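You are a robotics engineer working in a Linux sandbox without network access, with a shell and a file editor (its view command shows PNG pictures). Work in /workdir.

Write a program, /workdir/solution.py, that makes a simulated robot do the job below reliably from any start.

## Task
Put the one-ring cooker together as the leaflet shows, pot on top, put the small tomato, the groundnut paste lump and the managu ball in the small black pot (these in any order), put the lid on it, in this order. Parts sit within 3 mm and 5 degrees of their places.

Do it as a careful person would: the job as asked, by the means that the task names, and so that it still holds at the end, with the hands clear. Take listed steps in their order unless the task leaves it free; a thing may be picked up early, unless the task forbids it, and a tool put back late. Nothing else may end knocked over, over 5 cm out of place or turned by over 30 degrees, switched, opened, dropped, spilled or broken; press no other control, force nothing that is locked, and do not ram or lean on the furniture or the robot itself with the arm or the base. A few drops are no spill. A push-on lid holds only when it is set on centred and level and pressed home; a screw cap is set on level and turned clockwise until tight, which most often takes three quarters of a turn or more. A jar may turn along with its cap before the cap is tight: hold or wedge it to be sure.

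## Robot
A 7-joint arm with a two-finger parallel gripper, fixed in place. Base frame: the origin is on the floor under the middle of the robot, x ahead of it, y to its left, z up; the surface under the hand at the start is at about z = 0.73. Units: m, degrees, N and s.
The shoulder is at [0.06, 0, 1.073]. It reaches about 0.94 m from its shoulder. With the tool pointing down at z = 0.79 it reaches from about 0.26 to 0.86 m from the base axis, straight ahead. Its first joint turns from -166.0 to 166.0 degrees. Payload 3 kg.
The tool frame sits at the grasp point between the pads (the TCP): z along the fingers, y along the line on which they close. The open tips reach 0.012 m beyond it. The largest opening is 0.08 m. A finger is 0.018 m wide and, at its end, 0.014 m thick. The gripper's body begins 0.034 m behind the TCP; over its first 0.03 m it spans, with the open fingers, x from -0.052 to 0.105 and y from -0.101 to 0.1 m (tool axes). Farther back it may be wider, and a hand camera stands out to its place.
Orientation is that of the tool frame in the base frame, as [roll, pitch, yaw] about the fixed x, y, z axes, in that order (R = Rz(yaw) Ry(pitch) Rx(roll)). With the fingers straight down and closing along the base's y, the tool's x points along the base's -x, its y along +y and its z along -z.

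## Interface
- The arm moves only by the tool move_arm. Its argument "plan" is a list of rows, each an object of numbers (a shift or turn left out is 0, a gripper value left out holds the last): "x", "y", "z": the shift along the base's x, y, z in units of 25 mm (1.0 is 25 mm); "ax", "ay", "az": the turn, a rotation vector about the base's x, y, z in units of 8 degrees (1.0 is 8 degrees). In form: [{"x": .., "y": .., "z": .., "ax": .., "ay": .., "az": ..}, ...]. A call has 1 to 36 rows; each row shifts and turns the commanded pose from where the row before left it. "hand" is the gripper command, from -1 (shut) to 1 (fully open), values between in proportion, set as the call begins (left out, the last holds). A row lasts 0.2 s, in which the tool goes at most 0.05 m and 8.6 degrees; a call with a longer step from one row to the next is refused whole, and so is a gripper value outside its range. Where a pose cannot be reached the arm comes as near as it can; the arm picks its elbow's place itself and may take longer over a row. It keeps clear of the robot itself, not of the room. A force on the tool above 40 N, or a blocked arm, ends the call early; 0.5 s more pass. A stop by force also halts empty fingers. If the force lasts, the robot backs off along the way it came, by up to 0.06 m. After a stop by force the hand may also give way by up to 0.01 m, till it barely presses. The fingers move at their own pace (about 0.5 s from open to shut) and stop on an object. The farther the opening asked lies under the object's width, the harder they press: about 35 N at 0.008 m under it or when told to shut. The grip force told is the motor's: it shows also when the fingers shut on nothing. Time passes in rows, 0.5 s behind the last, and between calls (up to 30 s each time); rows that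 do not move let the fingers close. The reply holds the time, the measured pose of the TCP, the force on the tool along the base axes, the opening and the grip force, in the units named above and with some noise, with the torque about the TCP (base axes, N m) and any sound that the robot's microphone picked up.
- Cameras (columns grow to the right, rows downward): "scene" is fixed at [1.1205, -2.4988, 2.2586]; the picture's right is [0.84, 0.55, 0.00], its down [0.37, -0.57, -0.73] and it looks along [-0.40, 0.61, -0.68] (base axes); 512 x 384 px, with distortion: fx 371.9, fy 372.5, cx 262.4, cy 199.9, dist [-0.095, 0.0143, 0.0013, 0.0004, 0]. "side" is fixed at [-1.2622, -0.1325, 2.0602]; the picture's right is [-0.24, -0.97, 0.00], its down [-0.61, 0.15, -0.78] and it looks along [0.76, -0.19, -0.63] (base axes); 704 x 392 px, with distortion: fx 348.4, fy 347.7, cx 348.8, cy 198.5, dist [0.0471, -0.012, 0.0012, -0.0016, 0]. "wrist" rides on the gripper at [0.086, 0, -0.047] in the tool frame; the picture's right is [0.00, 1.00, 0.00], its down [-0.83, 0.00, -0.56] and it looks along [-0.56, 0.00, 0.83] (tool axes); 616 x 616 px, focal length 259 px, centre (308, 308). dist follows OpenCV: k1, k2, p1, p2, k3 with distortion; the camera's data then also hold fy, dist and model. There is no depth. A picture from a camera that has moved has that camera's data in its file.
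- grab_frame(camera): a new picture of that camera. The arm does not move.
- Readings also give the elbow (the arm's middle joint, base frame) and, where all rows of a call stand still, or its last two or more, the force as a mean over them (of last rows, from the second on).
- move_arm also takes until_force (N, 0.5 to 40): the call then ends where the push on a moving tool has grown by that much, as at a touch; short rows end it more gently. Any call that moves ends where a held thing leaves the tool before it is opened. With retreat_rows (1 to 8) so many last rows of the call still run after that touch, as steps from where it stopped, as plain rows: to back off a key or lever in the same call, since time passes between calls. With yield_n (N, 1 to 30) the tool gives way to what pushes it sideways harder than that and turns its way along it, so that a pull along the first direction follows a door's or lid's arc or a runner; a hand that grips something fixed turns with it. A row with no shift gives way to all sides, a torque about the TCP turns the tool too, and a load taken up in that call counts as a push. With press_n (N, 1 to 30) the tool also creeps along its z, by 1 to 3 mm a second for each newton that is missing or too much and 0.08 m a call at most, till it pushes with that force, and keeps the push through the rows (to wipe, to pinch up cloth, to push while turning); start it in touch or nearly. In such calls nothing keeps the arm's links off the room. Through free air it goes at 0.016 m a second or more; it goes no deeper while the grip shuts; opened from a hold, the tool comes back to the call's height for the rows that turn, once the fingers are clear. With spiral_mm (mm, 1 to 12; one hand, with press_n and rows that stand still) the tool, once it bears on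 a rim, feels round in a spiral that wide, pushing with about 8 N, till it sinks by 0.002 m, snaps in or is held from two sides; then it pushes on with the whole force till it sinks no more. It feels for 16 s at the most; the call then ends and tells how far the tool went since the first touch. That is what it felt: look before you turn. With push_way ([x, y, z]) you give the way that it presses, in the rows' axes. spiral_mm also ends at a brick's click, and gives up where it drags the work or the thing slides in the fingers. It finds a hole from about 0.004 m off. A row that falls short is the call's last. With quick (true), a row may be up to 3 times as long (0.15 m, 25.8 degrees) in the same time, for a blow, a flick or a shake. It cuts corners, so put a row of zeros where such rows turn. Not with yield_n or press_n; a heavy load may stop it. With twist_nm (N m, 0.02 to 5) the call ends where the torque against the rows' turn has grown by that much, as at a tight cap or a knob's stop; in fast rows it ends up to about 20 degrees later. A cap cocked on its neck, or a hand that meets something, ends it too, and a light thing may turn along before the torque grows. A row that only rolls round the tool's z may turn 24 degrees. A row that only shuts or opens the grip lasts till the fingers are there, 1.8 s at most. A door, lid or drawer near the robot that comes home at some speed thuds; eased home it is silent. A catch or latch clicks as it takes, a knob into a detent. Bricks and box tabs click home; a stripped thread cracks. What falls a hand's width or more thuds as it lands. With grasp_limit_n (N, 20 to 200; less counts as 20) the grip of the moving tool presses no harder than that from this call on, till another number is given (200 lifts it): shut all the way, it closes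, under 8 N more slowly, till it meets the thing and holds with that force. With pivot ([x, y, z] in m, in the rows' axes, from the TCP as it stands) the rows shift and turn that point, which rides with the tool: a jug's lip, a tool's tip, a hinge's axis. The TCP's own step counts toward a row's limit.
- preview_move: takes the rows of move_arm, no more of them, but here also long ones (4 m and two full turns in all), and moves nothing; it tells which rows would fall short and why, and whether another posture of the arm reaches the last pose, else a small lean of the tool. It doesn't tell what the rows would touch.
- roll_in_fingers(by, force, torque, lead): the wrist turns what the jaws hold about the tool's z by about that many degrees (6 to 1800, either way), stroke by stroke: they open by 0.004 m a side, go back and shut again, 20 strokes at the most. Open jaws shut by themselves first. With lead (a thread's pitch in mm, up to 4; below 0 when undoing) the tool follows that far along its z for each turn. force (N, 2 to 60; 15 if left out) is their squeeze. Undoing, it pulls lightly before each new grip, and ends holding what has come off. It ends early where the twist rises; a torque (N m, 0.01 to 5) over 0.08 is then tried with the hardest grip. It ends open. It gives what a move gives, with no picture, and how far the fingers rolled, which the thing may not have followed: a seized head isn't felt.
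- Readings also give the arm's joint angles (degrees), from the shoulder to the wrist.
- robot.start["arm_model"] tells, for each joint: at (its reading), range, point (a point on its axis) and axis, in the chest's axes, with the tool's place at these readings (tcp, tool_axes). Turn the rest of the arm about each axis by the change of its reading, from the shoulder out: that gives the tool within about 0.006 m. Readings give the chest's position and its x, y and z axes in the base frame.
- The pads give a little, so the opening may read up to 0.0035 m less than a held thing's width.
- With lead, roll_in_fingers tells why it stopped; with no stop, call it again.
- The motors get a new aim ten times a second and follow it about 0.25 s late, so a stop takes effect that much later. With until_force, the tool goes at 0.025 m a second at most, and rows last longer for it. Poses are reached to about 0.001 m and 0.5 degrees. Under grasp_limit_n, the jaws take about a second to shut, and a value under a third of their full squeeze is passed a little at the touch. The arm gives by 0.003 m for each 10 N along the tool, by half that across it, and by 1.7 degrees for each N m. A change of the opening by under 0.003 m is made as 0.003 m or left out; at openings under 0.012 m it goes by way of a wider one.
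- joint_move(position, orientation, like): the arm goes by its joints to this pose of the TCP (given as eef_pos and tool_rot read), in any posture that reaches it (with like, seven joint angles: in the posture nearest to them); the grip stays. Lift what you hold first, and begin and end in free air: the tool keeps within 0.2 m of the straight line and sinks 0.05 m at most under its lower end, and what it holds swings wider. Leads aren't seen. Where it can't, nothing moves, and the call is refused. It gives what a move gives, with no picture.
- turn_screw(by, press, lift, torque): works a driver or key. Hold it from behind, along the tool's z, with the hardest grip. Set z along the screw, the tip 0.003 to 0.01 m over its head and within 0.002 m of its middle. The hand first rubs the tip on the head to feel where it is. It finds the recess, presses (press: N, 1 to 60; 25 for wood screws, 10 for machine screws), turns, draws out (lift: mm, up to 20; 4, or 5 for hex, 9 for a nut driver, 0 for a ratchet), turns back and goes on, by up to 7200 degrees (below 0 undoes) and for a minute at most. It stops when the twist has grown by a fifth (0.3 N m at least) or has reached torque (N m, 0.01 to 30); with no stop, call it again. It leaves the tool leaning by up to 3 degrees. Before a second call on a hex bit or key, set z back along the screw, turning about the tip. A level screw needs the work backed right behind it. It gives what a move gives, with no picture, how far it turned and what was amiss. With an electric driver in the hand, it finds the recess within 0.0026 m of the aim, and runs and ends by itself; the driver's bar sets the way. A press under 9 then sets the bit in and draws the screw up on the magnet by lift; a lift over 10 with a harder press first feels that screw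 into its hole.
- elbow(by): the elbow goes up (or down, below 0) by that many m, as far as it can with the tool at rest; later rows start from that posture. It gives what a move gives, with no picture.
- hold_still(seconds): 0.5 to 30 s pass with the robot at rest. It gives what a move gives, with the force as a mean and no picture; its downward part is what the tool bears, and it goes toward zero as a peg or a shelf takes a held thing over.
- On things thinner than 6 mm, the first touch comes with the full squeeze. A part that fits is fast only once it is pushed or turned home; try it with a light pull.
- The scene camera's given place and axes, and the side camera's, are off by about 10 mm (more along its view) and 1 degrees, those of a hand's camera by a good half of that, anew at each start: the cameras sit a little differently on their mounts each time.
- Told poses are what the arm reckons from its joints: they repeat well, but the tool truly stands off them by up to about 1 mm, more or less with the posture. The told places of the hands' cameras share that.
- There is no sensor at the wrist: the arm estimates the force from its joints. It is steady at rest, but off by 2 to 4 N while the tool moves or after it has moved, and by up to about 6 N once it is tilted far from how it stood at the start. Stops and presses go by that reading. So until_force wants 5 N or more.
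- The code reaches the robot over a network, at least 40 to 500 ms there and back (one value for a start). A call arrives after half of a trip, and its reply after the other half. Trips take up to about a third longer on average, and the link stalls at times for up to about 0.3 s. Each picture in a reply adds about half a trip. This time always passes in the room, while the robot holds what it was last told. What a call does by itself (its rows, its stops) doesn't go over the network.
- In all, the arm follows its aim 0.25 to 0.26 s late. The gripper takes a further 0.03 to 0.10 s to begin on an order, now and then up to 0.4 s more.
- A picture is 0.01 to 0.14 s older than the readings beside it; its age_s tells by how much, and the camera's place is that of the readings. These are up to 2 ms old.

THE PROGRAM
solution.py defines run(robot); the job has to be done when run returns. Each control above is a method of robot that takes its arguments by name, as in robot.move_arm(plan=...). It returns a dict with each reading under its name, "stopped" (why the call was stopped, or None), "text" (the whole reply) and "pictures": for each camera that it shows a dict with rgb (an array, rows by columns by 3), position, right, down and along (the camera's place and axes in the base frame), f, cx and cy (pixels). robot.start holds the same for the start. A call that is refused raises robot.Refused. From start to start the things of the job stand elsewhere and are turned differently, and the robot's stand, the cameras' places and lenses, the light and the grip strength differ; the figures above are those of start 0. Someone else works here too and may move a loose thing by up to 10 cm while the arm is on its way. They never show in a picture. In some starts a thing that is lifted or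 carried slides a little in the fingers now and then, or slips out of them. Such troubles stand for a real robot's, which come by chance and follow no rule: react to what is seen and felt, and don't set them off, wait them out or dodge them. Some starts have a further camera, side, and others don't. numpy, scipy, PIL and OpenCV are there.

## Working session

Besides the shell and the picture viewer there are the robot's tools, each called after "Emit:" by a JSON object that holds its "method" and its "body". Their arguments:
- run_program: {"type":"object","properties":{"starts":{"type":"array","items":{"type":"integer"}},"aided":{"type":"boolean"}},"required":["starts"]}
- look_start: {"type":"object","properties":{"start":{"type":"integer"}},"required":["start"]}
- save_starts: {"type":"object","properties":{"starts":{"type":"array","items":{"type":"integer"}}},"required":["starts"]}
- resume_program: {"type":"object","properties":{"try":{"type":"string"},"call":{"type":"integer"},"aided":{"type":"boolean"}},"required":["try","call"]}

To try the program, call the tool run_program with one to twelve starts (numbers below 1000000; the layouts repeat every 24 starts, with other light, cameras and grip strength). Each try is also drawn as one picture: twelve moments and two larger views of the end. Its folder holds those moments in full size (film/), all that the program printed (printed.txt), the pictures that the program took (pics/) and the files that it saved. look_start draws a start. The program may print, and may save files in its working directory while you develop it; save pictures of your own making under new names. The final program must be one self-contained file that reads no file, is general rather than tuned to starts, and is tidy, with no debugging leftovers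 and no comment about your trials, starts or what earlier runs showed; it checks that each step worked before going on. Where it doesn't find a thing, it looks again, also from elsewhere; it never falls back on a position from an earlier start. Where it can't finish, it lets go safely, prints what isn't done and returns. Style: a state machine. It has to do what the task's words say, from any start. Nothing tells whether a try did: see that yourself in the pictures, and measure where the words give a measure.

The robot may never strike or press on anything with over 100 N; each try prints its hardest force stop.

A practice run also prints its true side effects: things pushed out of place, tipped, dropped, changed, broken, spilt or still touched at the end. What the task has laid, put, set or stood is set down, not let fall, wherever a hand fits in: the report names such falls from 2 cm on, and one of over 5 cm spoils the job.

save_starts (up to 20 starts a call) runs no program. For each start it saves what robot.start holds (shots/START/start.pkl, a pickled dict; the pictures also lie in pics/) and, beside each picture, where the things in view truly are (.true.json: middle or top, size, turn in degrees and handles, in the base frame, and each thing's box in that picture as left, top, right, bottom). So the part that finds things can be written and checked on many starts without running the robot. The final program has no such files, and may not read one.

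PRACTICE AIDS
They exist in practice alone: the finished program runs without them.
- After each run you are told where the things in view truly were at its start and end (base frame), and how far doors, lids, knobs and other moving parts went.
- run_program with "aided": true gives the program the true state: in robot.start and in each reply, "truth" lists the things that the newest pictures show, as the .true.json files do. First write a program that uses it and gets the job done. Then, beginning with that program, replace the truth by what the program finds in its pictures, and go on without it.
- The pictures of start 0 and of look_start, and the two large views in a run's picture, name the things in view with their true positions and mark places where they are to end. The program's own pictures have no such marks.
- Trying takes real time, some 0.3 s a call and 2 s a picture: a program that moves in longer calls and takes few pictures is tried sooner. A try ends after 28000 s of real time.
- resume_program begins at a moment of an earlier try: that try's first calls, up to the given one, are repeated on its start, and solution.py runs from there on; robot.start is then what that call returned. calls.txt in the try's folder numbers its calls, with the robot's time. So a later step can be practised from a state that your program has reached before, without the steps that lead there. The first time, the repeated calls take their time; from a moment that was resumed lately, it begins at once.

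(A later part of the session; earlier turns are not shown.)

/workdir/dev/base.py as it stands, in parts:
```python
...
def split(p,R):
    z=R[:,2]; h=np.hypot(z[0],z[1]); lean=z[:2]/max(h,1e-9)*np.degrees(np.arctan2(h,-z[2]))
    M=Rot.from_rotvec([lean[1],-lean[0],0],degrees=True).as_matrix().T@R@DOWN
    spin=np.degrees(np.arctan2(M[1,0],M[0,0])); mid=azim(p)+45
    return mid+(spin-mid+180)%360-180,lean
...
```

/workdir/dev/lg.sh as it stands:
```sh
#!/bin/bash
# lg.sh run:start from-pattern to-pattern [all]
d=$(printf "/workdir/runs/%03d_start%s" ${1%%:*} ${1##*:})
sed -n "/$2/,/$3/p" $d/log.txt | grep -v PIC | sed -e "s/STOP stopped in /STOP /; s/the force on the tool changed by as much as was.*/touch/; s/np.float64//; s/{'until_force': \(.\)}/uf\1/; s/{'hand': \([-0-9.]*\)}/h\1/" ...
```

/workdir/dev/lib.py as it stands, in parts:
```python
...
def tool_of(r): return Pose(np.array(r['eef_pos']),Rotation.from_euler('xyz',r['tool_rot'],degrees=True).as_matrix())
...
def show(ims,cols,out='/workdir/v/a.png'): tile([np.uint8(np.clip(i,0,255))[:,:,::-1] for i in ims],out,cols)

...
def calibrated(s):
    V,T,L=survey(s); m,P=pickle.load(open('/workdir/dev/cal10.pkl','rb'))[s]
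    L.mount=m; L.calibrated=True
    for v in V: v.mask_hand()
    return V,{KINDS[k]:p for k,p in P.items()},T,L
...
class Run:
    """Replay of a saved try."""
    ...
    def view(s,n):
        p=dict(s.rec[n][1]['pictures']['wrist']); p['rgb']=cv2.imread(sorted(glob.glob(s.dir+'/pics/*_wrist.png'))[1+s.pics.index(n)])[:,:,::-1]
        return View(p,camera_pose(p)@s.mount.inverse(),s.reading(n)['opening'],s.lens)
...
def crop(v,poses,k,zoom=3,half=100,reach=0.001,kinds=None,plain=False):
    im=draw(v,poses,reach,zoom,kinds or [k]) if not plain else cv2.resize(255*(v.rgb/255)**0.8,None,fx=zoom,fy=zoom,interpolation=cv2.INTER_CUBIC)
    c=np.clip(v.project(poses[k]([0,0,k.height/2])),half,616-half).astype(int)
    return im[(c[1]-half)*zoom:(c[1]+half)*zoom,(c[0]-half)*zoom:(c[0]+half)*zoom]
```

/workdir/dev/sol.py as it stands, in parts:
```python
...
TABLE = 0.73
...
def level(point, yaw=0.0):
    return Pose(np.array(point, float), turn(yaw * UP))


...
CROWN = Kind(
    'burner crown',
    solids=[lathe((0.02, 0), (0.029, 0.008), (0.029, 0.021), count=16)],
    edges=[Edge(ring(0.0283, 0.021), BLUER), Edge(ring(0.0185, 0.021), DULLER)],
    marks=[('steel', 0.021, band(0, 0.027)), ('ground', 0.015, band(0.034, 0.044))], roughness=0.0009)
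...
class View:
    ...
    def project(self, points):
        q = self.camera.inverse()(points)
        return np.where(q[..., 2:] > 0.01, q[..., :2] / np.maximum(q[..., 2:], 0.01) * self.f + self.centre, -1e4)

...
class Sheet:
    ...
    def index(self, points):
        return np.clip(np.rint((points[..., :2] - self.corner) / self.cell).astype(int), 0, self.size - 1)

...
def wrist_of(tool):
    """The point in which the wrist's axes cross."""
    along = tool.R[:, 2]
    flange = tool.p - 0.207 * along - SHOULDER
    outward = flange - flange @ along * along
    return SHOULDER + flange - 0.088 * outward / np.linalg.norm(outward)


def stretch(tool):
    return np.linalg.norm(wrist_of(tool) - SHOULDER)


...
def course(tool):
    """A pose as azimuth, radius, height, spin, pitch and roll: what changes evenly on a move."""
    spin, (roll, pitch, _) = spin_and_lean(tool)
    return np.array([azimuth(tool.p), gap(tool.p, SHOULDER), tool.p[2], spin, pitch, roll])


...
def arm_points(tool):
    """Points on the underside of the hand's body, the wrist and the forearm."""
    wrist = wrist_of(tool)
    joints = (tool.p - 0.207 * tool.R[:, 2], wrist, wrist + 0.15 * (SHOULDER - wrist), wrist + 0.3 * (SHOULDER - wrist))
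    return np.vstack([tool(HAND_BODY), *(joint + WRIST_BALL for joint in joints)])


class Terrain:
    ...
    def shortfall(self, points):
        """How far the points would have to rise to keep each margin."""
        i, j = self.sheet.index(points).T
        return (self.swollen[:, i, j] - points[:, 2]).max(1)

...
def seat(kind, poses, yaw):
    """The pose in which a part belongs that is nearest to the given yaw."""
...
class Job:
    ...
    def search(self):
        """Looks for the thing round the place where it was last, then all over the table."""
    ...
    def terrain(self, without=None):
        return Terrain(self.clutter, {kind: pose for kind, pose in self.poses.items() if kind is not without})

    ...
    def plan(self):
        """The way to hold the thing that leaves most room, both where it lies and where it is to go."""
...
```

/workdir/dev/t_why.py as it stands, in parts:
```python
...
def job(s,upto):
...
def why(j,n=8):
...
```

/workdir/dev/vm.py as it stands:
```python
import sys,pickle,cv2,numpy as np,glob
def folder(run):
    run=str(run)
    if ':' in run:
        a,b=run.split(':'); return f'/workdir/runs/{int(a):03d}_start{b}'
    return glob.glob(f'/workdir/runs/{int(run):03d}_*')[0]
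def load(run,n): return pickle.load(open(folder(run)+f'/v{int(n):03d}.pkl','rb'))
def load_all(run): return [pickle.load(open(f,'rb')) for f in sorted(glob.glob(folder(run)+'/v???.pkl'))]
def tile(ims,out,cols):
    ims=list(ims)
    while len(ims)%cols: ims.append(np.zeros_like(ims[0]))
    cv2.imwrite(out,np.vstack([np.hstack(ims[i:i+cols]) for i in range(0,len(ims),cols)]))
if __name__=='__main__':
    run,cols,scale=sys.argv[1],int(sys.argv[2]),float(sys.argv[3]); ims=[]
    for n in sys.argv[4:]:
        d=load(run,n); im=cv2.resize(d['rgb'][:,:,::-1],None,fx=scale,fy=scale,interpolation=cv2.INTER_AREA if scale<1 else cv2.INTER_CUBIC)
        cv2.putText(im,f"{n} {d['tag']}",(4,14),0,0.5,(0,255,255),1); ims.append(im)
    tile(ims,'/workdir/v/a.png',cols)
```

```bash
cd /workdir/dev; for s in 102 104; do echo == $s; grep -E "^== |STOP" ../runs/018_start$s/log.txt | grep -B3 -A1 "SEARCH cpu" | cut -c1-150 | head -40; done; python3 - <<'E'
import re,glob
for f in sorted(glob.glob('/workdir/runs/018_*/log.txt')):
    L=open(f).read().split('\n'); out=[]
    for i,l in enumerate(L):
        m=re.search(r"n23 \{'until_force': 5\} \[.*?, .*?, (.*?)\].*row (\d+)",l)
        if m:
            z0=float(re.search(r"\[.*?, .*?, (.*?)\]",L[i-1]).group(1))
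            k=next(x for x in L[i:] if x.startswith('== set_down')).split(' ->')[0].split()[-1]
            out.append(f"{k[:3]} r{m.group(2)} {(float(m.group(1))-z0+0.012)*1000:.1f}")
    print(f[-13:-8],' | '.join(out))
E
```

```text
== 102
== find_cooker  -> SURVEY cpu0.8
== survey  -> CHOOSE cpu14.4
== choose burner crown -> APPROACH cpu0.0
== approach burner crown -> SEARCH cpu1.0
== search burner crown -> APPROACH cpu1.4
--
== grasp managu ball -> CARRY cpu0.0
== carry managu ball -> SET_DOWN cpu0.4
== set_down managu ball -> RECOVER cpu0.3
== recover managu ball -> SEARCH cpu0.3
== search managu ball -> APPROACH cpu3.5
--
== set_down tomato -> VERIFY cpu0.5
== verify tomato -> CHOOSE cpu0.6
== choose groundnut paste -> APPROACH cpu0.0
== approach groundnut paste -> SEARCH cpu0.8
== search groundnut paste -> APPROACH cpu3.0
== 104
== set_down burner crown -> VERIFY cpu0.7
== verify burner crown -> CHOOSE cpu0.7
== choose burner cap -> APPROACH cpu0.0
== approach burner cap -> SEARCH cpu1.8
== search burner cap -> APPROACH cpu1.4
--
== recover groundnut paste -> CARRY cpu2.4
== carry groundnut paste -> SET_DOWN cpu0.2
== set_down groundnut paste -> RECOVER cpu0.3
== recover groundnut paste -> SEARCH cpu0.3
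== search groundnut paste -> APPROACH cpu3.3
--
== grasp groundnut paste -> CARRY cpu0.0
== carry groundnut paste -> SET_DOWN cpu0.2
== set_down groundnut paste -> RECOVER cpu0.3
== recover groundnut paste -> SEARCH cpu0.3
== search groundnut paste -> APPROACH cpu2.8
--
== grasp groundnut paste -> CARRY cpu0.0
== carry groundnut paste -> SET_DOWN cpu0.2
== set_down groundnut paste -> RECOVER cpu0.3
== recover groundnut paste -> SEARCH cpu0.2
== search groundnut paste -> APPROACH cpu2.8
rt100 cro r13 1.8 | cap r14 2.4 | sup r15 1.0 | pot r16 0.6 | lid r13 4.9 | lid r13 4.2
rt101 
rt102 cro r17 -0.1 | cap r15 1.0 | sup r16 0.2 | pot r16 -0.2 | lid r17 -1.0
rt103 cro r16 -0.4 | cap r14 1.6 | sup r16 0.2 | pot r16 -0.1 | pot r16 -0.1 | lid r17 -1.3
rt104 cro r14 0.3 | cap r14 1.5 | sup r16 -0.1 | pot r16 -0.0 | lid r17 -1.0
rt105 cro r15 -0.3 | cap r14 1.9 | sup r16 -0.4 | pot r17 -0.2 | lid r18 -0.8
rt106 cro r15 -0.0 | cap r14 1.2 | sup r16 0.4 | pot r16 0.4 | lid r18 -1.1
rt107 cro r10 5.1 | cro r9 5.8 | cro r13 3.2 | cap r11 4.0 | cap r16 0.6 | sup r16 -0.4 | pot r15 -0.1 | pot r16 0.8 | lid r11 3.3 | lid r18 -0.6
art96 cro r16 0.7 | cap r14 1.3 | sup r16 -0.3 | pot r14 1.7 | lid r17 -1.0
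art97 cro r14 -0.4 | cap r14 1.1 | sup r17 -0.9 | pot r16 -0.5 | lid r17 -1.4
art98 cro r16 0.1 | cap r16 -0.1 | sup r16 -0.1 | pot r17 -0.0
art99 cro r14 0.3 | cap r14 1.9 | sup r16 -0.1 | pot r16 0.9 | lid r17 -0.2 | lid r17 -0.4
```

```bash
cd /workdir/dev; ./lg.sh 18:104 "== choose groundnut" "== search groundnut" all | cut -c1-150 | tail -42
```

```text
== set_down groundnut paste -> RECOVER cpu0.3
  #206 483.8s n6  [0.6273, 0.5487, 0.972] s26 p0.2 r-0.1 w0.0459 g0.1 F[0.4, 0.1, 0.7]  
   held True [0.627, 0.5481, 0.9481] y69.8 t0.3 slid [0. 0. 0.] 0.22/45 c0.27 err[243.0, 342.2, 209.8] dy-1.2 tt0
  #208 487.1s n7  [0.5871, 0.4222, 1.0138] s34 p-0.2 r0.1 w0.0459 g0.0 F[1.0, -1.2, -0.1]  
  #210 491.7s n14  [0.5169, 0.5219, 1.0142] s-50 p0.1 r-0.2 w0.0459 g0.0 F[2.0, -1.3, 1.6]  
   locate cooker False
   track cooker True [0.6158, 0.5174, 0.73] y45.0 t0.0 0.70/270 c0.49 err[0.4, 0.9, 0.0] dy0.0 tt0
== recover groundnut paste -> CARRY cpu2.3
  #212 496.3s n7  [0.5168, 0.5215, 1.0342] s-50 p0.1 r-0.2 w0.0459 g0.1 F[-0.6, -0.7, -0.1]  
  #213 500.8s n16  [0.6269, 0.5491, 0.932] s26 p-0.2 r0.0 w0.0459 g0.1 F[1.1, -0.8, 1.9]  
== carry groundnut paste -> SET_DOWN cpu0.2
   held False [0.6265, 0.5487, 0.9083] y69.9 t0.2 slid [0. 0. 0.] 0.09/45 c0.00 err[242.4, 342.7, 170.0] dy-1.1 tt0
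== set_down groundnut paste -> RECOVER cpu0.3
  #215 503.7s n6  [0.6268, 0.5489, 0.9717] s26 p-0.2 r0.0 w0.0459 g0.1 F[1.3, 0.9, 0.3]  
   held True [0.6265, 0.5485, 0.9478] y69.9 t0.2 slid [0. 0. 0.] 0.20/45 c0.26 err[242.4, 342.4, 209.5] dy-1.1 tt0
  #217 506.9s n7  [0.5868, 0.423, 1.0144] s34 p0.2 r0.3 w0.0459 g0.1 F[1.1, 0.9, 1.0]  
  #219 511.5s n14  [0.517, 0.521, 1.0145] s-50 p-0.3 r-0.3 w0.0459 g0.0 F[1.1, -0.5, 0.5]  
   locate cooker False
   track cooker True [0.6161, 0.5176, 0.73] y45.1 t0.0 0.69/268 c0.48 err[0.7, 1.2, 0.0] dy0.1 tt0
== recover groundnut paste -> CARRY cpu2.4
  #221 516.2s n7  [0.5173, 0.5211, 1.0341] s-50 p-0.3 r-0.4 w0.0459 g0.1 F[0.3, -1.1, 1.1]  
  #222 520.7s n17  [0.6216, 0.5509, 0.9322] s35 p0.1 r0.3 w0.0459 g0.1 F[1.2, -1.4, 3.0]  
== carry groundnut paste -> SET_DOWN cpu0.2
   held False [0.621, 0.5502, 0.9083] y79.8 t0.3 slid [0. 0. 0.] 0.00/45 c0.00 err[237.0, 344.3, 170.0] dy-6.2 tt0
== set_down groundnut paste -> RECOVER cpu0.3
  #224 523.6s n6  [0.6218, 0.5507, 0.9717] s35 p0.1 r0.3 w0.0459 g0.1 F[-0.7, -0.3, 0.6]  
   held False [0.6213, 0.5501, 0.9481] y79.7 t0.3 slid [0. 0. 0.] 0.18/45 c0.10 err[237.2, 344.1, 209.8] dy-6.3 tt0
  #226 526.1s n3 h1.0 [0.6219, 0.5507, 0.9716] s35 p0.1 r0.3 w0.0799 g0.0 F[-0.6, -0.3, 0.7]  
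== recover groundnut paste -> SEARCH cpu0.3
  #227 528.3s n6  [0.5945, 0.4543, 0.9869] s34 p0.0 r0.2 w0.0799 g0.0 F[1.3, 1.7, 0.7]  
  #229 532.8s n14  [0.5215, 0.5517, 0.9858] s-51 p-0.1 r-0.2 w0.0799 g0.0 F[0.6, 0.2, 2.3]  
  #231 540.1s n28  [0.5993, 0.5643, 1.0057] s103 p30.0 r-0.4 w0.0799 g0.0 F[0.6, -1.7, -0.3]  
   locate groundnut paste False
  #233 543.1s n6  [0.5996, 0.5639, 1.1201] s103 p29.9 r-0.4 w0.0799 g0.1 F[1.0, 0.1, 0.5]  
  #234 549.2s n26  [0.5038, 0.0788, 1.1199] s-0 p-0.1 r0.1 w0.0799 g0.2 F[1.1, 1.0, 1.1]  
  #236 552.7s n10  [0.3895, 0.3067, 1.1197] s0 p0.1 r0.2 w0.0799 g0.0 F[0.7, -0.4, 0.3]  
  #238 556.1s n10  [0.1696, 0.4376, 1.1198] s-0 p-0.0 r-0.2 w0.0799 g0.1 F[1.2, -0.3, 2.0]  
  #240 563.7s n30  [0.387, 0.7309, 1.0609] s180 p29.9 r-0.1 w0.0799 g0.0 F[-0.7, -0.1, 2.0]  
  #242 567.7s n12  [0.6449, 0.5458, 1.0604] s180 p30.0 r0.4 w0.0799 g0.0 F[-0.8, 1.3, 2.2]  
  #244 571.6s n12  [0.8129, 0.2738, 1.0597] s180 p30.1 r0.1 w0.0799 g0.0 F[-1.1, 0.5, 2.6]  
   locate groundnut paste True [0.3828, 0.2055, 0.738] y0.0 t0.0 0.99/167 c0.96 err[-1.2, -0.5, -0.3] dy4.0 tt0
== search groundnut paste -> APPROACH cpu3.3
```

```bash
cd /workdir/dev; cat t_why.py; cat t_plan.py; ./lg.sh 18:98 "== choose groundnut" "== search groundnut" | cut -c1-150; ./lg.sh 18:98 "== survey" "== choose"; ls ../runs/018_start98 ../runs/018_start98/film
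```

```text
from lib import *
class Fake:
    Refused=RuntimeError
    start=dict(eef_pos=[.5,0,1.1],tool_rot=[180,0,180],opening=.08,finger_force=0,stopped=None,pictures={'wrist':dict(position=[0,0,0],right=[1,0,0],down=[0,1,0],along=[0,0,1])})
def job(s,upto):
    V,P,T,L=calibrated(s); V=[v for v in V if v.tag in('near','far','close')]; L.table=table_colour(V)
    j=Job(Fake()); j.lens=L; j.poses=dict(P); j.clutter=Clutter(j.workplace())
    for v in V: j.clutter.carve(v,P)
    j.clutter.forget(P); j.clutter.lean_leaflet(P[COOKER])
    for k in JOB[:JOB.index(upto)]:
        if k in FOODS: j.poses.pop(k)
        else: j.poses[k]=seat(k,j.poses,0)
    j.kind=upto; return j
def why(j,n=8):
    k=j.kind; te=j.terrain(k); c=j.poses[COOKER]; R=[]
    print(k.name,'in cooker frame',c.inverse()(j.poses[k].p).round(3),'radius',round(gap(j.poses[k].p,SHOULDER),3))
    for w in j.ways[k]:
        t=j.poses[k]@w.hand; cs=course(t); re=max(stretch(t),stretch(t.raised(.08)))
        if re>0.72 or not -115<cs[3]-cs[0]<205: continue
        pts=np.vstack([arm_points(t),t(finger_points(w.opening))]); i,jj=te.sheet.index(pts).T
        d=te.swollen[0,i,jj]-pts[:,2]; m=d.argmax()
        R.append((d[m],(d>0).sum(),f"s{cs[3]-cs[0]:.0f} p{cs[4]:.0f} r{cs[5]:.0f} reach{re:.3f} pt{t.inverse()(pts[m]).round(3)} at{c.inverse()(pts[m]).round(3)} land{j.best_landing(w.hand,te,t)[0] if d[m]<0 else 0:.1f}"))
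    for r in sorted(R)[:n]: print('  ',round(r[0],4),r[1],r[2])
if __name__=='__main__':
    for s,k in ((61,CROWN),(65,PASTE),(66,LID)): why(job(s,k))
from lib import *
import types
class Fake:
    Refused=RuntimeError
    start=dict(eef_pos=[.5,0,1.1],tool_rot=[180,0,180],opening=.08,finger_force=0,stopped=None,pictures={'wrist':dict(position=[0,0,0],right=[1,0,0],down=[0,1,0],along=[0,0,1])})
ims=[]
for s in STARTS:
    V,P,T,L=calibrated(s); V=[v for v in V if v.tag in('near','far','close')]; L.table=table_colour(V)
    j=Job(Fake()); j.lens=L; j.poses=dict(P); j.clutter=Clutter(j.workplace()); t=time.time()
    for v in V: j.clutter.carve(v,P)
    j.clutter.forget(P); j.clutter.lean_leaflet(P[COOKER]); te=j.terrain(); t=time.time()-t
    h=np.clip((te.swollen[0]-TABLE)/0.3,0,1)**0.6; ims.append(cv2.applyColorMap(np.uint8(h*255),cv2.COLORMAP_TURBO)[::-1,::-1,::-1])
    o=[]
    for k in JOB:
        j.kind=k; t1=time.time(); w=j.plan()
        if w is None: o.append(k.name[-5:]+' NONE'); g=None
        else:
            g=j.poses[k]@w.hand; c=course(g); te=j.terrain(k); lc,land=j.best_landing(w.hand,te,g); l=course(land)
            o.append(f"{k.name[-5:]} s{c[3]-c[0]:.0f} p{c[4]:.0f} r{c[5]:.0f} c{te.cost(g,w.opening):.1f}>s{l[3]-l[0]:.0f} c{lc:.1f} ({time.time()-t1:.1f})")
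            j.poses[k]=land@w.hand.inverse() if k not in FOODS else level([*land.p[:2],j.poses[POT].p[2]+POT_FLOOR])
        if g is None and k not in FOODS: j.poses[k]=seat(k,j.poses,0)
    print(s,round(t,1),' | '.join(o))
show(ims,4)
== choose groundnut paste -> APPROACH cpu0.0
   plan None cpu0.3
== approach groundnut paste -> SEARCH cpu0.3
   locate groundnut paste True [0.5699, -0.0379, 0.738] y-0.0 t0.0 0.96/132 c0.88 err[-1.1, -0.9, -0.3] dy-5.0 tt0
== search groundnut paste -> APPROACH cpu1.2
== survey  -> CHOOSE cpu14.3
bias [ 0.44  0.4  -0.3 ]
mount [ 3.52  1.04 -4.37] [ 0.1   0.08 -0.03]
    cooker [0.7497, -0.0204, 0.73] y-0.1 t0.0 err[-0.3, -0.4, -0.0] dy-0.1 tt0
    burner crown [0.7838, 0.219, 0.73] y-0.0 t0.0 err[-0.2, -1.0, 0.5] dy-7.0 tt0
    burner cap [0.8759, 0.3053, 0.73] y-0.0 t0.0 err[-1.1, -1.7, 0.5] dy-2.0 tt0
    pan support [0.6095, 0.2647, 0.73] y-0.4 t0.0 err[-0.5, -0.3, 0.0] dy-0.4 tt0
    pot [0.5886, -0.2573, 0.73] y4.1 t0.0 err[-0.4, -0.3, 0.0] dy0.1 tt0
    managu ball [0.5624, 0.0429, 0.738] y0.0 t0.0 err[-0.6, -0.1, -0.3] dy-5.0 tt0
    tomato [0.5552, 0.1218, 0.738] y-0.0 t0.0 err[-0.8, -0.2, -0.3] dy5.0 tt0
    groundnut paste [0.57, -0.0375, 0.738] y-0.0 t0.0 err[-1.0, -0.5, -0.3] dy-5.0 tt0
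    lid [0.8045, -0.2523, 0.73] y-0.0 t0.0 err[-0.5, -0.3, -0.5] dy-0.0 tt0
== choose burner crown -> APPROACH cpu0.0
../runs/018_start98:
calls.txt
film
film.png
log.txt
pics
printed.txt
rec.pkl
solution.py
survey.pkl

../runs/018_start98/film:
00_0s.png
01_25s.png
02_61s.png
03_86s.png
04_110s.png
05_140s.png
06_169s.png
07_210s.png
08_249s.png
09_314s.png
10_376s.png
11_441s.png
```

```bash
cd /workdir/dev; cat > t_w2.py <<'E'
from t_why import *
r=Run('18:98'); j=r.job()
for k in JOB[:4]: j.poses[k]=seat(k,j.poses,0)
pot=j.poses[POT]
j.poses[MANAGU]=level(pot([0.033,0,0.004])); j.poses[TOMATO]=level(pot([-0.02,0.028,0.004])); j.kind=PASTE
why(j)
te=j.terrain(PASTE); h=np.clip((te.swollen[0]-TABLE)/0.3,0,1)**0.6; im=cv2.applyColorMap(np.uint8(h*255),cv2.COLORMAP_TURBO)
i,jj=te.sheet.index(j.poses[PASTE].p); cv2.circle(im,(int(jj),int(i)),8,(255,255,255),1)
a=im[::-1,::-1,::-1][80:380,80:380]; a=cv2.resize(a,(616,616),interpolation=0)
print(j.plan())
show([a,r.view(r.pics[-1]).rgb],2)
E
python3 t_w2.py
```

```text
groundnut paste in cooker frame [-0.18  -0.017  0.008] radius 0.511
   -0.7446 0 s4 p-15 r0 reach0.395 pt[0.009 0.044 0.012] at[-0.187  0.026  0.018] land8.8
   -0.7446 0 s14 p-15 r0 reach0.396 pt[0.009 0.044 0.012] at[-0.194  0.024  0.018] land8.8
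   -0.7446 0 s24 p-15 r0 reach0.399 pt[0.009 0.044 0.012] at[-0.201  0.021  0.018] land8.8
   -0.0471 0 s34 p-15 r0 reach0.402 pt[-0.052 -0.023 -0.055] at[-0.138 -0.02   0.098] land8.9
   -0.0471 0 s-16 p-15 r0 reach0.397 pt[-0.052  0.051 -0.055] at[-0.13   0.019  0.098] land8.7
   -0.0471 0 s-6 p-15 r0 reach0.395 pt[-0.052  0.042 -0.055] at[-0.138  0.018  0.098] land8.7
   -0.0428 0 s204 p29 r-0 reach0.378 pt[ 0.068  0.009 -0.034] at[-0.138 -0.012  0.094] land8.8
   -0.0428 0 s194 p29 r-0 reach0.376 pt[ 0.068  0.    -0.034] at[-0.14  -0.01   0.094] land8.8
Grasp(hand=Pose(p=array([-0.00069587,  0.        ,  0.02366171]), R=array([[-0.99026807,  0.        ,  0.1391731 ],
       [ 0.        ,  1.        ,  0.        ],
       [-0.1391731 ,  0.        , -0.99026807]])), opening=np.float64(0.061), cost=0.2, sag=0)
```

View /workdir/v/a.png

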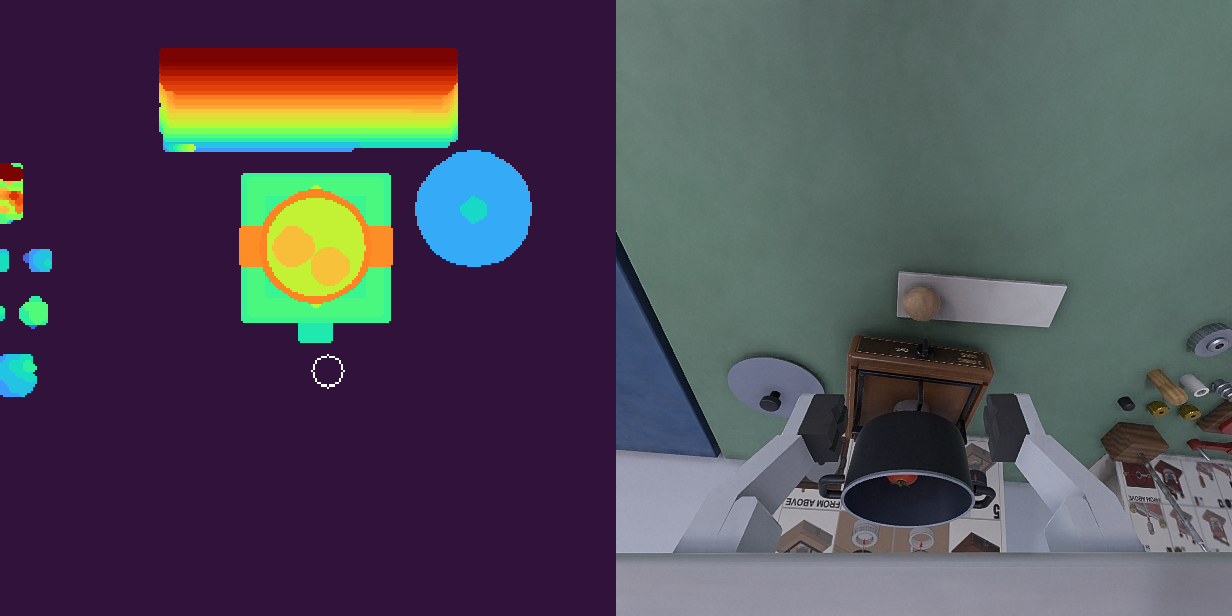

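```bash
cd /workdir/dev; ./lg.sh 18:98 "== choose managu" "== choose groundnut" | cut -c1-150 | grep -v "^  #"; for s in 96 97 99 100 102 103 104 105 106 107; do echo $s; ./lg.sh 18:$s "== set_down groundnut paste -> VERIFY" "== verify" | grep -E "locate|measure pot" | tail -4 | cut -c1-130; done
```

```text
== choose managu ball -> APPROACH cpu0.0
   plan ([4.947, 0.504, 0.765, 130.0, 8.0, -0.0], (0.7)) cpu0.3
   track managu ball True [0.5653, 0.042, 0.738] y0.0 t0.0 1.00/72 c0.76 err[2.3, -1.0, -0.3] dy-5.0 tt0
   track managu ball True [0.564, 0.0407, 0.738] y0.0 t0.0 0.93/68 c0.72 err[1.0, -2.3, -0.3] dy-5.0 tt0
== approach managu ball -> GRASP cpu0.8
== grasp managu ball -> CARRY cpu0.0
== carry managu ball -> SET_DOWN cpu0.3
   held False [0.7275, 0.0082, 0.9053] y0.1 t7.8 slid [0. 0. 0.] 0.06/34 c0.01 err[167.3, -35.9, 166.8] dy-5.9 tt0
== set_down managu ball -> RECOVER cpu0.3
   held False [0.7275, 0.0071, 0.945] y0.1 t7.8 slid [0. 0. 0.] 0.06/47 c0.03 err[167.3, -37.0, 206.5] dy-5.9 tt0
== recover managu ball -> SEARCH cpu0.2
   locate managu ball True [0.5615, 0.0401, 0.738] y-0.0 t0.0 0.84/133 c0.55 err[-0.5, -1.9, -0.3] dy-6.0 tt0
== search managu ball -> APPROACH cpu0.9
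   plan ([4.577, 0.503, 0.765, -30.0, 0.0, 0.0], (0.4)) cpu0.3
   track managu ball True [0.5608, 0.0424, 0.738] y-0.0 t0.0 0.92/71 c0.89 err[-1.2, 0.4, -0.3] dy-6.0 tt0
   locate managu ball False
   track managu ball True [0.5604, 0.0446, 0.738] y-0.0 t0.0 0.74/66 c0.82 err[-1.6, 2.6, -0.3] dy-6.0 tt0
== approach managu ball -> GRASP cpu0.8
== grasp managu ball -> CARRY cpu0.0
== carry managu ball -> SET_DOWN cpu0.3
   held True [0.7219, -0.003, 0.9038] y0.1 t0.4 slid [0.6 0.  0.6] 0.68/47 c0.57 err[-2.2, 1.9, -0.5] dy-6.9 tt1
   measure cooker [0.7501, -0.0198, 0.73] y-0.0 t0.0 1.00/180 c0.41 err[0.1, 0.2, 0.0] dy-0.0 tt0
   measure pot [0.7505, -0.0197, 0.834] y90.3 t0.0 0.81/221 c0.60 err[0.5, 0.3, 0.0] dy0.3 tt0
== set_down managu ball -> VERIFY cpu0.5
   measure cooker [0.7502, -0.0203, 0.73] y-0.0 t0.0 1.00/68 c0.12 err[0.2, -0.3, 0.0] dy-0.0 tt0
   measure pot [0.7509, -0.0202, 0.834] y90.1 t0.0 1.00/312 c0.77 err[0.9, -0.2, 0.0] dy0.1 tt0
   locate managu ball True [0.7307, -0.004, 0.838] y0.0 t0.0 0.46/63 c0.62 err[3.7, 1.0, -0.3] dy-7.0 tt0
   seated pot True [ 0.8  0.  -0. ] [0.7509, -0.0202, 0.834] y90.1 t0.0
== verify managu ball -> CHOOSE cpu0.6
== choose tomato -> APPROACH cpu0.0
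   plan ([13.813, 0.51, 0.764, -0.0, -0.0, -0.0], (0.0)) cpu0.3
   track tomato True [0.5551, 0.1219, 0.738] y-0.0 t0.0 1.00/68 c0.79 err[-0.9, -0.1, -0.3] dy5.0 tt0
   locate cooker False
   track tomato True [0.5542, 0.1223, 0.738] y-0.0 t0.0 0.92/63 c0.84 err[-1.8, 0.3, -0.3] dy5.0 tt0
== approach tomato -> GRASP cpu1.1
== grasp tomato -> CARRY cpu0.0
== carry tomato -> SET_DOWN cpu0.3
   held True [0.7835, -0.025, 0.9063] y-10.3 t0.4 slid [0.4 0.3 0.2] 0.84/43 c0.92 err[-2.6, 0.9, -1.0] dy4.7 tt0
   measure cooker [0.7502, -0.0203, 0.73] y-0.0 t0.0 0.00/0 c0.00 err[0.2, -0.3, 0.0] dy-0.0 tt0
   measure pot [0.7503, -0.0195, 0.834] y90.1 t0.0 1.00/239 c0.68 err[0.3, 0.5, 0.0] dy0.1 tt0
== set_down tomato -> VERIFY cpu0.5
   measure cooker [0.7505, -0.0204, 0.73] y-0.0 t0.0 1.00/68 c0.12 err[0.5, -0.4, 0.0] dy-0.0 tt0
   measure pot [0.7512, -0.0202, 0.834] y90.1 t0.0 1.00/311 c0.68 err[1.2, -0.2, 0.0] dy0.1 tt0
   locate managu ball True [0.7275, -0.0057, 0.838] y-0.0 t0.0 0.54/63 c0.61 err[0.5, -0.7, -0.3] dy-7.0 tt0
   locate tomato True [0.7867, -0.0256, 0.838] y-0.0 t0.0 1.00/58 c0.76 err[0.7, -0.6, -0.3] dy-0.0 tt0
   seated pot True [ 0.9  0.1 -0. ] [0.7512, -0.0202, 0.834] y90.1 t0.0
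== verify tomato -> CHOOSE cpu0.7
== choose groundnut paste -> APPROACH cpu0.0
96
   measure pot [0.6134, 0.5162, 0.834] y137.4 t0.0 1.00/328 c0.66 err[-1.6, 0.2, -0.0] dy0.4 tt0
   locate managu ball True [0.5935, 0.4915, 0.838] y0.0 t0.0 0.55/65 c0.73 err[-2.5, 0.5, -0.3] dy0.0 tt0
   locate tomato True [0.6461, 0.5036, 0.838] y0.0 t0.0 1.00/62 c0.77 err[-1.9, -0.4, -0.3] dy0.0 tt0
   locate groundnut paste True [0.6063, 0.5501, 0.838] y-0.0 t0.0 1.00/60 c0.78 err[-1.7, -0.9, -0.3] dy4.0 tt0
97
   measure pot [0.5514, -0.5077, 0.834] y45.5 t0.0 1.00/301 c0.68 err[-0.6, 0.3, -0.0] dy-0.5 tt0
   locate managu ball True [0.5492, -0.4712, 0.838] y-0.0 t0.0 0.62/61 c0.71 err[-0.8, 0.8, -0.3] dy-4.0 tt0
   locate tomato True [0.5846, -0.5196, 0.838] y0.0 t0.0 1.00/57 c0.82 err[-1.4, 0.4, -0.3] dy-5.0 tt0
   locate groundnut paste True [0.5256, -0.5238, 0.838] y-0.0 t0.0 1.00/57 c0.84 err[-0.4, 1.2, -0.3] dy-4.0 tt0
99
   measure pot [0.7513, -0.0216, 0.834] y89.8 t0.0 1.00/312 c0.66 err[0.3, -1.6, -0.0] dy-0.2 tt0
   locate managu ball False
   locate tomato True [0.7242, -0.0363, 0.838] y0.0 t0.0 0.98/54 c0.83 err[-0.8, -1.3, -0.3] dy-2.0 tt0
   locate groundnut paste True [0.7386, 0.0067, 0.838] y-0.0 t0.0 0.74/50 c0.62 err[-1.4, -3.3, -0.3] dy-4.0 tt0
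100
   measure pot [0.7499, 0.0299, 0.834] y90.1 t0.0 1.00/318 c0.62 err[-0.1, -1.1, 0.0] dy0.1 tt0
   locate managu ball True [0.7866, 0.0305, 0.838] y-0.0 t0.0 0.59/64 c0.59 err[0.6, -0.5, -0.3] dy-0.0 tt0
   locate tomato True [0.7299, 0.0066, 0.838] y-0.0 t0.0 1.00/60 c0.79 err[-1.1, -0.4, -0.3] dy5.0 tt0
   locate groundnut paste True [0.7392, 0.0586, 0.838] y-0.0 t0.0 1.00/59 c0.70 err[-0.8, -0.4, -0.3] dy-0.0 tt0
102
   measure pot [0.7491, 0.0785, 0.834] y89.7 t0.0 1.00/305 c0.61 err[-0.9, -1.5, -0.0] dy-0.3 tt0
   locate managu ball True [0.7865, 0.0744, 0.838] y-0.0 t0.0 0.61/62 c0.64 err[-1.5, -2.6, -0.4] dy7.0 tt0
   locate tomato True [0.7331, 0.0504, 0.838] y0.0 t0.0 1.00/58 c0.84 err[-0.9, -1.6, -0.3] dy5.0 tt0
   locate groundnut paste True [0.7368, 0.1067, 0.838] y0.0 t0.0 1.00/58 c0.78 err[-1.2, -1.3, -0.3] dy-7.0 tt0
103
   measure pot [0.7481, -0.019, 0.834] y90.0 t0.0 1.00/317 c0.65 err[-0.9, 1.0, -0.0] dy-0.0 tt0
   locate managu ball True [0.7797, -0.001, 0.838] y-0.0 t0.0 0.78/63 c0.66 err[-0.3, -0.0, -0.3] dy-0.0 tt0
   locate tomato True [0.7202, 0.0024, 0.838] y0.0 t0.0 1.00/60 c0.73 err[-1.8, 1.4, 0.7] dy-1.0 tt8
   locate groundnut paste True [0.7365, -0.0493, 0.838] y-0.0 t0.0 1.00/59 c0.92 err[-1.5, 0.7, -0.3] dy-0.0 tt0
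104
   measure pot [0.614, 0.5154, 0.834] y134.6 t0.0 0.91/317 c0.68 err[-1.0, -0.6, 0.0] dy0.6 tt0
   locate managu ball True [0.5827, 0.511, 0.838] y0.0 t0.0 0.62/63 c0.86 err[-1.3, -2.0, -0.3] dy5.0 tt0
   locate tomato True [0.638, 0.4944, 0.838] y0.0 t0.0 1.00/61 c0.77 err[-1.0, -0.6, 0.7] dy4.0 tt8
   locate groundnut paste True [0.6211, 0.5493, 0.838] y0.0 t0.0 0.97/58 c0.90 err[-2.9, -1.7, -0.3] dy6.0 tt152
105
   measure pot [0.751, -0.0197, 0.834] y90.5 t0.0 1.00/313 c0.61 err[0.0, 0.3, -0.0] dy0.5 tt0
   locate managu ball True [0.7697, 0.0058, 0.838] y0.0 t0.0 0.62/64 c0.55 err[0.7, -0.2, -0.3] dy-7.0 tt0
   locate tomato True [0.721, -0.0207, 0.838] y-0.0 t0.0 1.00/59 c0.74 err[-0.0, 0.3, -0.3] dy-2.0 tt0
   locate groundnut paste True [0.7683, -0.0484, 0.838] y0.0 t0.0 1.00/57 c0.44 err[0.3, 0.6, -0.3] dy3.0 tt0
106
   measure pot [0.5165, -0.5444, 0.834] y-135.3 t0.0 0.99/323 c0.70 err[-0.5, -0.4, 0.0] dy-0.3 tt0
   locate managu ball True [0.5275, -0.5105, 0.838] y0.0 t0.0 0.78/64 c0.74 err[-0.5, -0.5, -0.3] dy3.0 tt0
   locate tomato True [0.4868, -0.5442, 0.838] y-0.0 t0.0 1.00/61 c0.78 err[-1.2, -0.2, 0.7] dy-1.0 tt8
   locate groundnut paste True [0.5433, -0.5678, 0.838] y0.0 t0.0 1.00/59 c0.86 err[-1.7, 0.2, -0.3] dy-7.0 tt0
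107
   measure pot [0.7508, -0.0694, 0.834] y90.2 t0.0 0.99/324 c0.71 err[-0.2, -0.4, -0.0] dy0.2 tt0
   locate managu ball True [0.7378, -0.0399, 0.838] y-0.0 t0.0 0.74/65 c0.77 err[-0.2, -0.9, -0.3] dy2.0 tt0
   locate tomato True [0.7856, -0.0693, 0.838] y-0.0 t0.0 1.00/61 c0.75 err[-0.4, -0.3, -0.3] dy-1.0 tt0
   locate groundnut paste True [0.7374, -0.1, 0.838] y-0.0 t0.0 1.00/60 c0.89 err[-0.6, -0.0, -0.3] dy3.0 tt0
```

```bash
cd /workdir/dev; cat > t_w3.py <<'E'
from t_why import *
ims=[]
for s,k in ((61,CROWN),(66,LID)):
    j=job(s,k); why(j,5)
    te=j.terrain(); h=np.clip((te.swollen[0]-TABLE)/0.3,0,1)**0.6; im=cv2.applyColorMap(np.uint8(h*255),cv2.COLORMAP_TURBO)
    i,jj=te.sheet.index(j.poses[k].p); cv2.circle(im,(int(jj),int(i)),12,(255,255,255),1)
    i0,j0=te.sheet.index(SHOULDER); cv2.line(im,(int(j0),int(i0)),(int(jj),int(i)),(200,200,200),1)
    a=im[i-100:i+100,jj-100:jj+100][::-1,::-1,::-1]; ims.append(cv2.resize(a,(400,400),interpolation=0))
    V,P,T,L=calibrated(s); v=min([v for v in V if v.tag in('near','far','close')],key=lambda v:np.linalg.norm(v.project(P[k].p)-[308,250]))
    ims.append(crop(v,P,k,2,100,plain=True))
show(ims,2)
E
python3 t_w3.py
```

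```text
burner crown in cooker frame [ 0.089  0.184 -0.   ] radius 0.861
   0.0104 15 s196 p22 r-3 reach0.718 pt[-0.034  0.072 -0.045] at[0.096 0.098 0.057] land0.0
   0.0156 23 s176 p22 r-3 reach0.719 pt[-0.022  0.082 -0.034] at[0.084 0.097 0.051] land0.0
   0.0173 15 s196 p29 r-3 reach0.705 pt[-0.052  0.051 -0.055] at[0.064 0.099 0.05 ] land0.0
   0.019 20 s156 p29 r-3 reach0.714 pt[-0.022  0.091 -0.034] at[0.051 0.094 0.048] land0.0
   0.0195 23 s166 p29 r-3 reach0.708 pt[-0.022  0.082 -0.034] at[0.066 0.099 0.047] land0.0
lid in cooker frame [ 0.037 -0.219  0.   ] radius 0.866
   -0.7495 0 s202 p43 r-0 reach0.695 pt[-0.009 -0.039  0.012] at[ 0.036 -0.18   0.023] land0.1
   -0.7495 0 s202 p36 r-0 reach0.701 pt[-0.009 -0.039  0.012] at[ 0.035 -0.18   0.023] land0.1
   -0.7495 0 s202 p29 r-0 reach0.711 pt[-0.009 -0.039  0.012] at[ 0.034 -0.18   0.023] land0.1
   0.0135 3 s162 p29 r0 reach0.710 pt[-0.042 -0.042 -0.17 ] at[-0.026 -0.106  0.165] land0.0
   0.0398 5 s151 p29 r0 reach0.715 pt[-0.042 -0.042 -0.14 ] at[ 0.004 -0.109  0.139] land0.0
```

View /workdir/v/a.png

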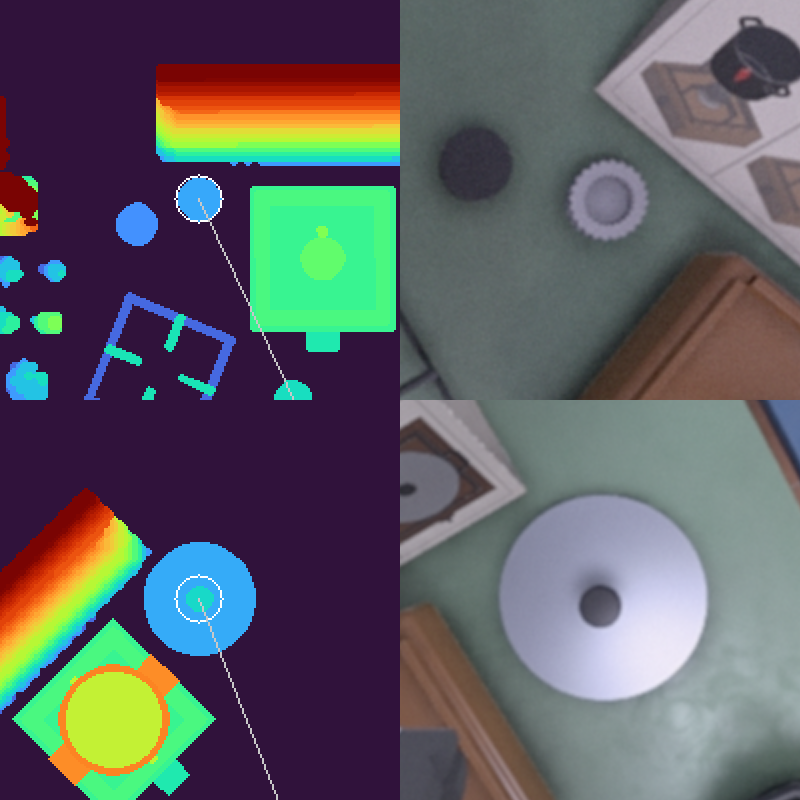

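```bash
cd /workdir/dev; python3 - <<'E'
from lib import *
r=Run('18:96')
for n in range(19,36):
    name,d=r.rec[n]
    if 'eef_pos' in d:
        t=tool_of(d); print(n,d['eef_pos'],np.round(course(t)[3:],1),'st%.4f'%stretch(t),[k for k in d if 'joint' in k] and d[[k for k in d if 'joint' in k][0]],d['elbow'],d['force'],d['moment'])
print(r.rec[25][1]['text'][:700])
st=pickle.load(open('/workdir/shots/0/start.pkl','rb')); print([j['range'] for j in st['arm_model']['joints']] if 'joints' in st['arm_model'] else st['arm_model'])
E
grep -h "STOP" ../runs/018_*/log.txt | sed -e 's/.*STOP//' | sed -e 's/row [0-9]*//' | cut -c1-50 | sort | uniq -c
```

```text
20 [0.4901, 0.7429, 0.8652] [185.5  37.2  -0.2] st0.7112 [66.6, 71.0, -4.2, 42.6, -36.1, 52.4, -100.7] [0.195, 0.2962, 1.0981] [0.8, -1.5, -0.2] [0.13, 0.26, -0.1]
21 [0.4711, 0.7742, 0.8527] [ 2.198e+02  4.280e+01 -1.000e-01] st0.6890 [63.1, 66.8, -2.5, 57.5, -41.7, 20.3, -121.9] [0.2092, 0.2859, 1.1221] [0.7, -1.0, 0.1] [0.2, 0.18, 0.05]
23 [0.4719, 0.7748, 0.7922] [220.1  43.1   0.3] st0.7019 [63.1, 76.4, -3.3, 49.1, -41.8, 18.5, -120.8] [0.2122, 0.2889, 1.0669] [1.1, -1.5, -0.5] [0.12, 0.18, -0.04]
25 [0.4721, 0.7755, 0.7512] [220.1  43.1   0.3] st0.7140 [62.6, 86.1, -2.5, 37.5, -40.0, 20.4, -123.3] [0.2112, 0.2831, 1.0121] [-0.3, -1.2, 0.3] [0.1, 0.06, -0.16]
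26 [0.4725, 0.775, 0.7915] [220.1  43.1   0.3] st0.7025 [62.9, 76.7, -3.0, 48.6, -42.0, 18.7, -120.9] [0.213, 0.2889, 1.066] [1.2, -1.3, -1.5] [0.13, 0.11, 0.04]
27 [0.4737, 0.7738, 0.8518] [2.599e+02 4.300e+01 1.000e-01] st0.6878 [37.1, 76.2, 40.8, 58.3, -40.0, 17.1, -189.0] [0.2839, 0.2369, 1.0871] [1.3, -2.5, -0.3] [0.37, 0.31, 0.03]
29 [0.4731, 0.774, 0.7921] [2.599e+02 4.300e+01 1.000e-01] st0.7006 [39.9, 84.8, 40.8, 50.2, -39.6, 15.9, -192.6] [0.2711, 0.2469, 1.0401] [0.2, -2.3, 0.3] [0.25, 0.18, -0.28]
31 [0.4732, 0.7747, 0.752] [2.599e+02 4.300e+01 1.000e-01] st0.7126 [43.6, 93.0, 43.1, 39.4, -37.5, 17.4, -198.5] [0.248, 0.2561, 0.9959] [-0.4, -3.8, 1.7] [0.28, 0.29, -0.21]
32 [0.4732, 0.7748, 0.7521] [260.4  43.1   0. ] st0.7126 [43.5, 93.2, 43.5, 39.2, -37.4, 17.7, -199.4] [0.2469, 0.256, 0.9961] [1.5, -2.8, 1.3] [0.42, 0.28, -0.03]
33 [0.4729, 0.7748, 0.7718] [260.4  43.    0. ] st0.7068 [41.4, 88.8, 42.1, 45.4, -38.7, 16.6, -196.0] [0.2611, 0.251, 1.0178] [-0.5, -3.2, -0.7] [0.28, 0.12, -0.24]
34 [0.6119, 0.5137, 0.8639] [214.7  43.1  -0. ] st0.5615 [55.9, 46.0, -20.9, 100.9, -39.4, -10.4, -126.4] [0.2419, 0.2161, 1.2369] [-0.1, -0.3, -1.1] [0.28, 0.09, -0.09]
time_s: 66.2
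eef_pos: [0.4721, 0.7755, 0.7512]
tool_rot: [-179.6, -43.1, 39.9]
force: [-0.3, -1.2, 0.3]
mean force: [0.03, -0.45, 0.29]
moment: [0.1, 0.06, -0.16]
opening: 0.0739
finger_force: 0.2
joint angles: [62.6, 86.1, -2.5, 37.5, -40.0, 20.4, -123.3]
elbow: [0.2112, 0.2831, 1.0121]
joints allow a turn about the tool's z of: [270.0, -90.0]
the forearm leant on something, up to 16 N
chest position: [-0.0001, 0.0001, 1.073]
chest axes: [[1.0, 0.0, 0.0], [0.0, 1.0, 0.0], [0.0, 0.0, 1.0]]
stops so far: 1
stopped in row 13: the arm was blocked; the commanded pose is now the measured one
{'at': [48.67, -2.84, 0.63, 126.99, 0.03, 55.83, 49.27], 'range': [[-164.0, 164.0], [-99.0, 99.0], [-164.0, 164.0], [6.0, 174.0], [-164.0, 164.0], [-33.0, 179.0], [-209.0, 119.0]], 'point': [[0.06, 0.0, 0.0], [0.06, 0.0, 0.0], [0.0497, -0.0117, 0.3156], [0.1034, 0.0507, 0.3197], [0.3409, 0.3267, 0.1724], [0.3409, 0.3267, 0.1724], [0.3983, 0.3934, 0.0654]], 'axis': [[0.0, 0.0, 1.0], [-0.7509, 0.6604, 0.0], [-0.0327, -0.0372, 0.9988], [-0.7582, 0.6521, -0.0005], [0.5398, 0.6272, -0.5614], [-0.758, 0.6523, -0.0002], [0.0003, 0.0001, -1.0]], 'slides': [False, False, False, False, False, False, False], 'tcp': [0.3983, 0.3934, -0.0346], 'tool_axes': [[-1.0, -0.0003, -0.0003], [-0.0003, 1.0, 0.0001], [0.0003, 0.0001, -1.0]]}
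      1  stopped in : the arm was blocked; the commanded p
     62  stopped in : the force on the tool changed by as 
     26  stopped in : the held thing left the tool; the co
```

```bash
cd /workdir/dev; cat > t_text.py <<'E'
import pickle,glob,re,sys
from collections import Counter
C=Counter()
for f in sorted(glob.glob(f'/workdir/runs/{sys.argv[1]}_*/rec.pkl')):
    for n,(name,d) in enumerate(pickle.load(open(f,'rb'))):
        for l in (d.get('text') or '').split('\n'):
            if not re.match(r'(time_s|eef_pos|tool_rot|force|mean force|moment|opening|finger_force|joint angles|elbow|joints allow|chest|stops so far|stopped in|$)',l):
                C[re.sub(r'[-0-9.]+','#',l)[:110]]+=1
                if 'lean' in l or 'touch' in l or 'thud' in l: print(f.split('/')[3],n,l[:100])
for k,v in C.most_common(25): print(v,k)
E
python3 t_text.py 018; python3 - <<'E'
from lib import *
r=Run('18:96'); j=r.job(); te=j.terrain(CROWN); h=np.clip((te.swollen[0]-TABLE)/0.3,0,1)**0.6; im=cv2.applyColorMap(np.uint8(h*255),cv2.COLORMAP_TURBO)
d=r.rec[25][1]; t=tool_of(d); w=wrist_of(t); print(w, te.shortfall(arm_points(t)))
for p in (np.array(d['elbow']),w,t.p,t.p-0.207*t.R[:,2]):
    i,jj=te.sheet.index(p); cv2.circle(im,(int(jj),int(i)),3,(255,255,255),1)
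print({k:v for k,v in d.items() if k not in('text','pictures','truth')}.keys())
a=cv2.resize(im[::-1,::-1,::-1][100:400,50:350],(600,600),interpolation=0)
show([a,cv2.resize(r.view(r.pics[3]).rgb,(600,600))],2)
E
```

```text
018_start106 183 the forearm leant on something, up to 6 N
018_start106 184 the forearm leant on something, up to 8 N
018_start106 185 the forearm leant on something, up to 8 N
018_start106 186 the forearm leant on something, up to 9 N
018_start96 25 the forearm leant on something, up to 16 N
723 taken
5 the forearm leant on something, up to # N
[0.36454141 0.60845652 0.85665437] [-0.01231098 -0.00931102 -0.00331098  0.00568903]
dict_keys(['stopped', 'time_s', 'eef_pos', 'tool_rot', 'force', 'mean force', 'moment', 'opening', 'finger_force', 'joint angles', 'elbow', "joints allow a turn about the tool's z of", 'the forearm leant on something, up to 16 N', 'chest position', 'chest axes', 'stops so far', 'stopped in row 13'])
```

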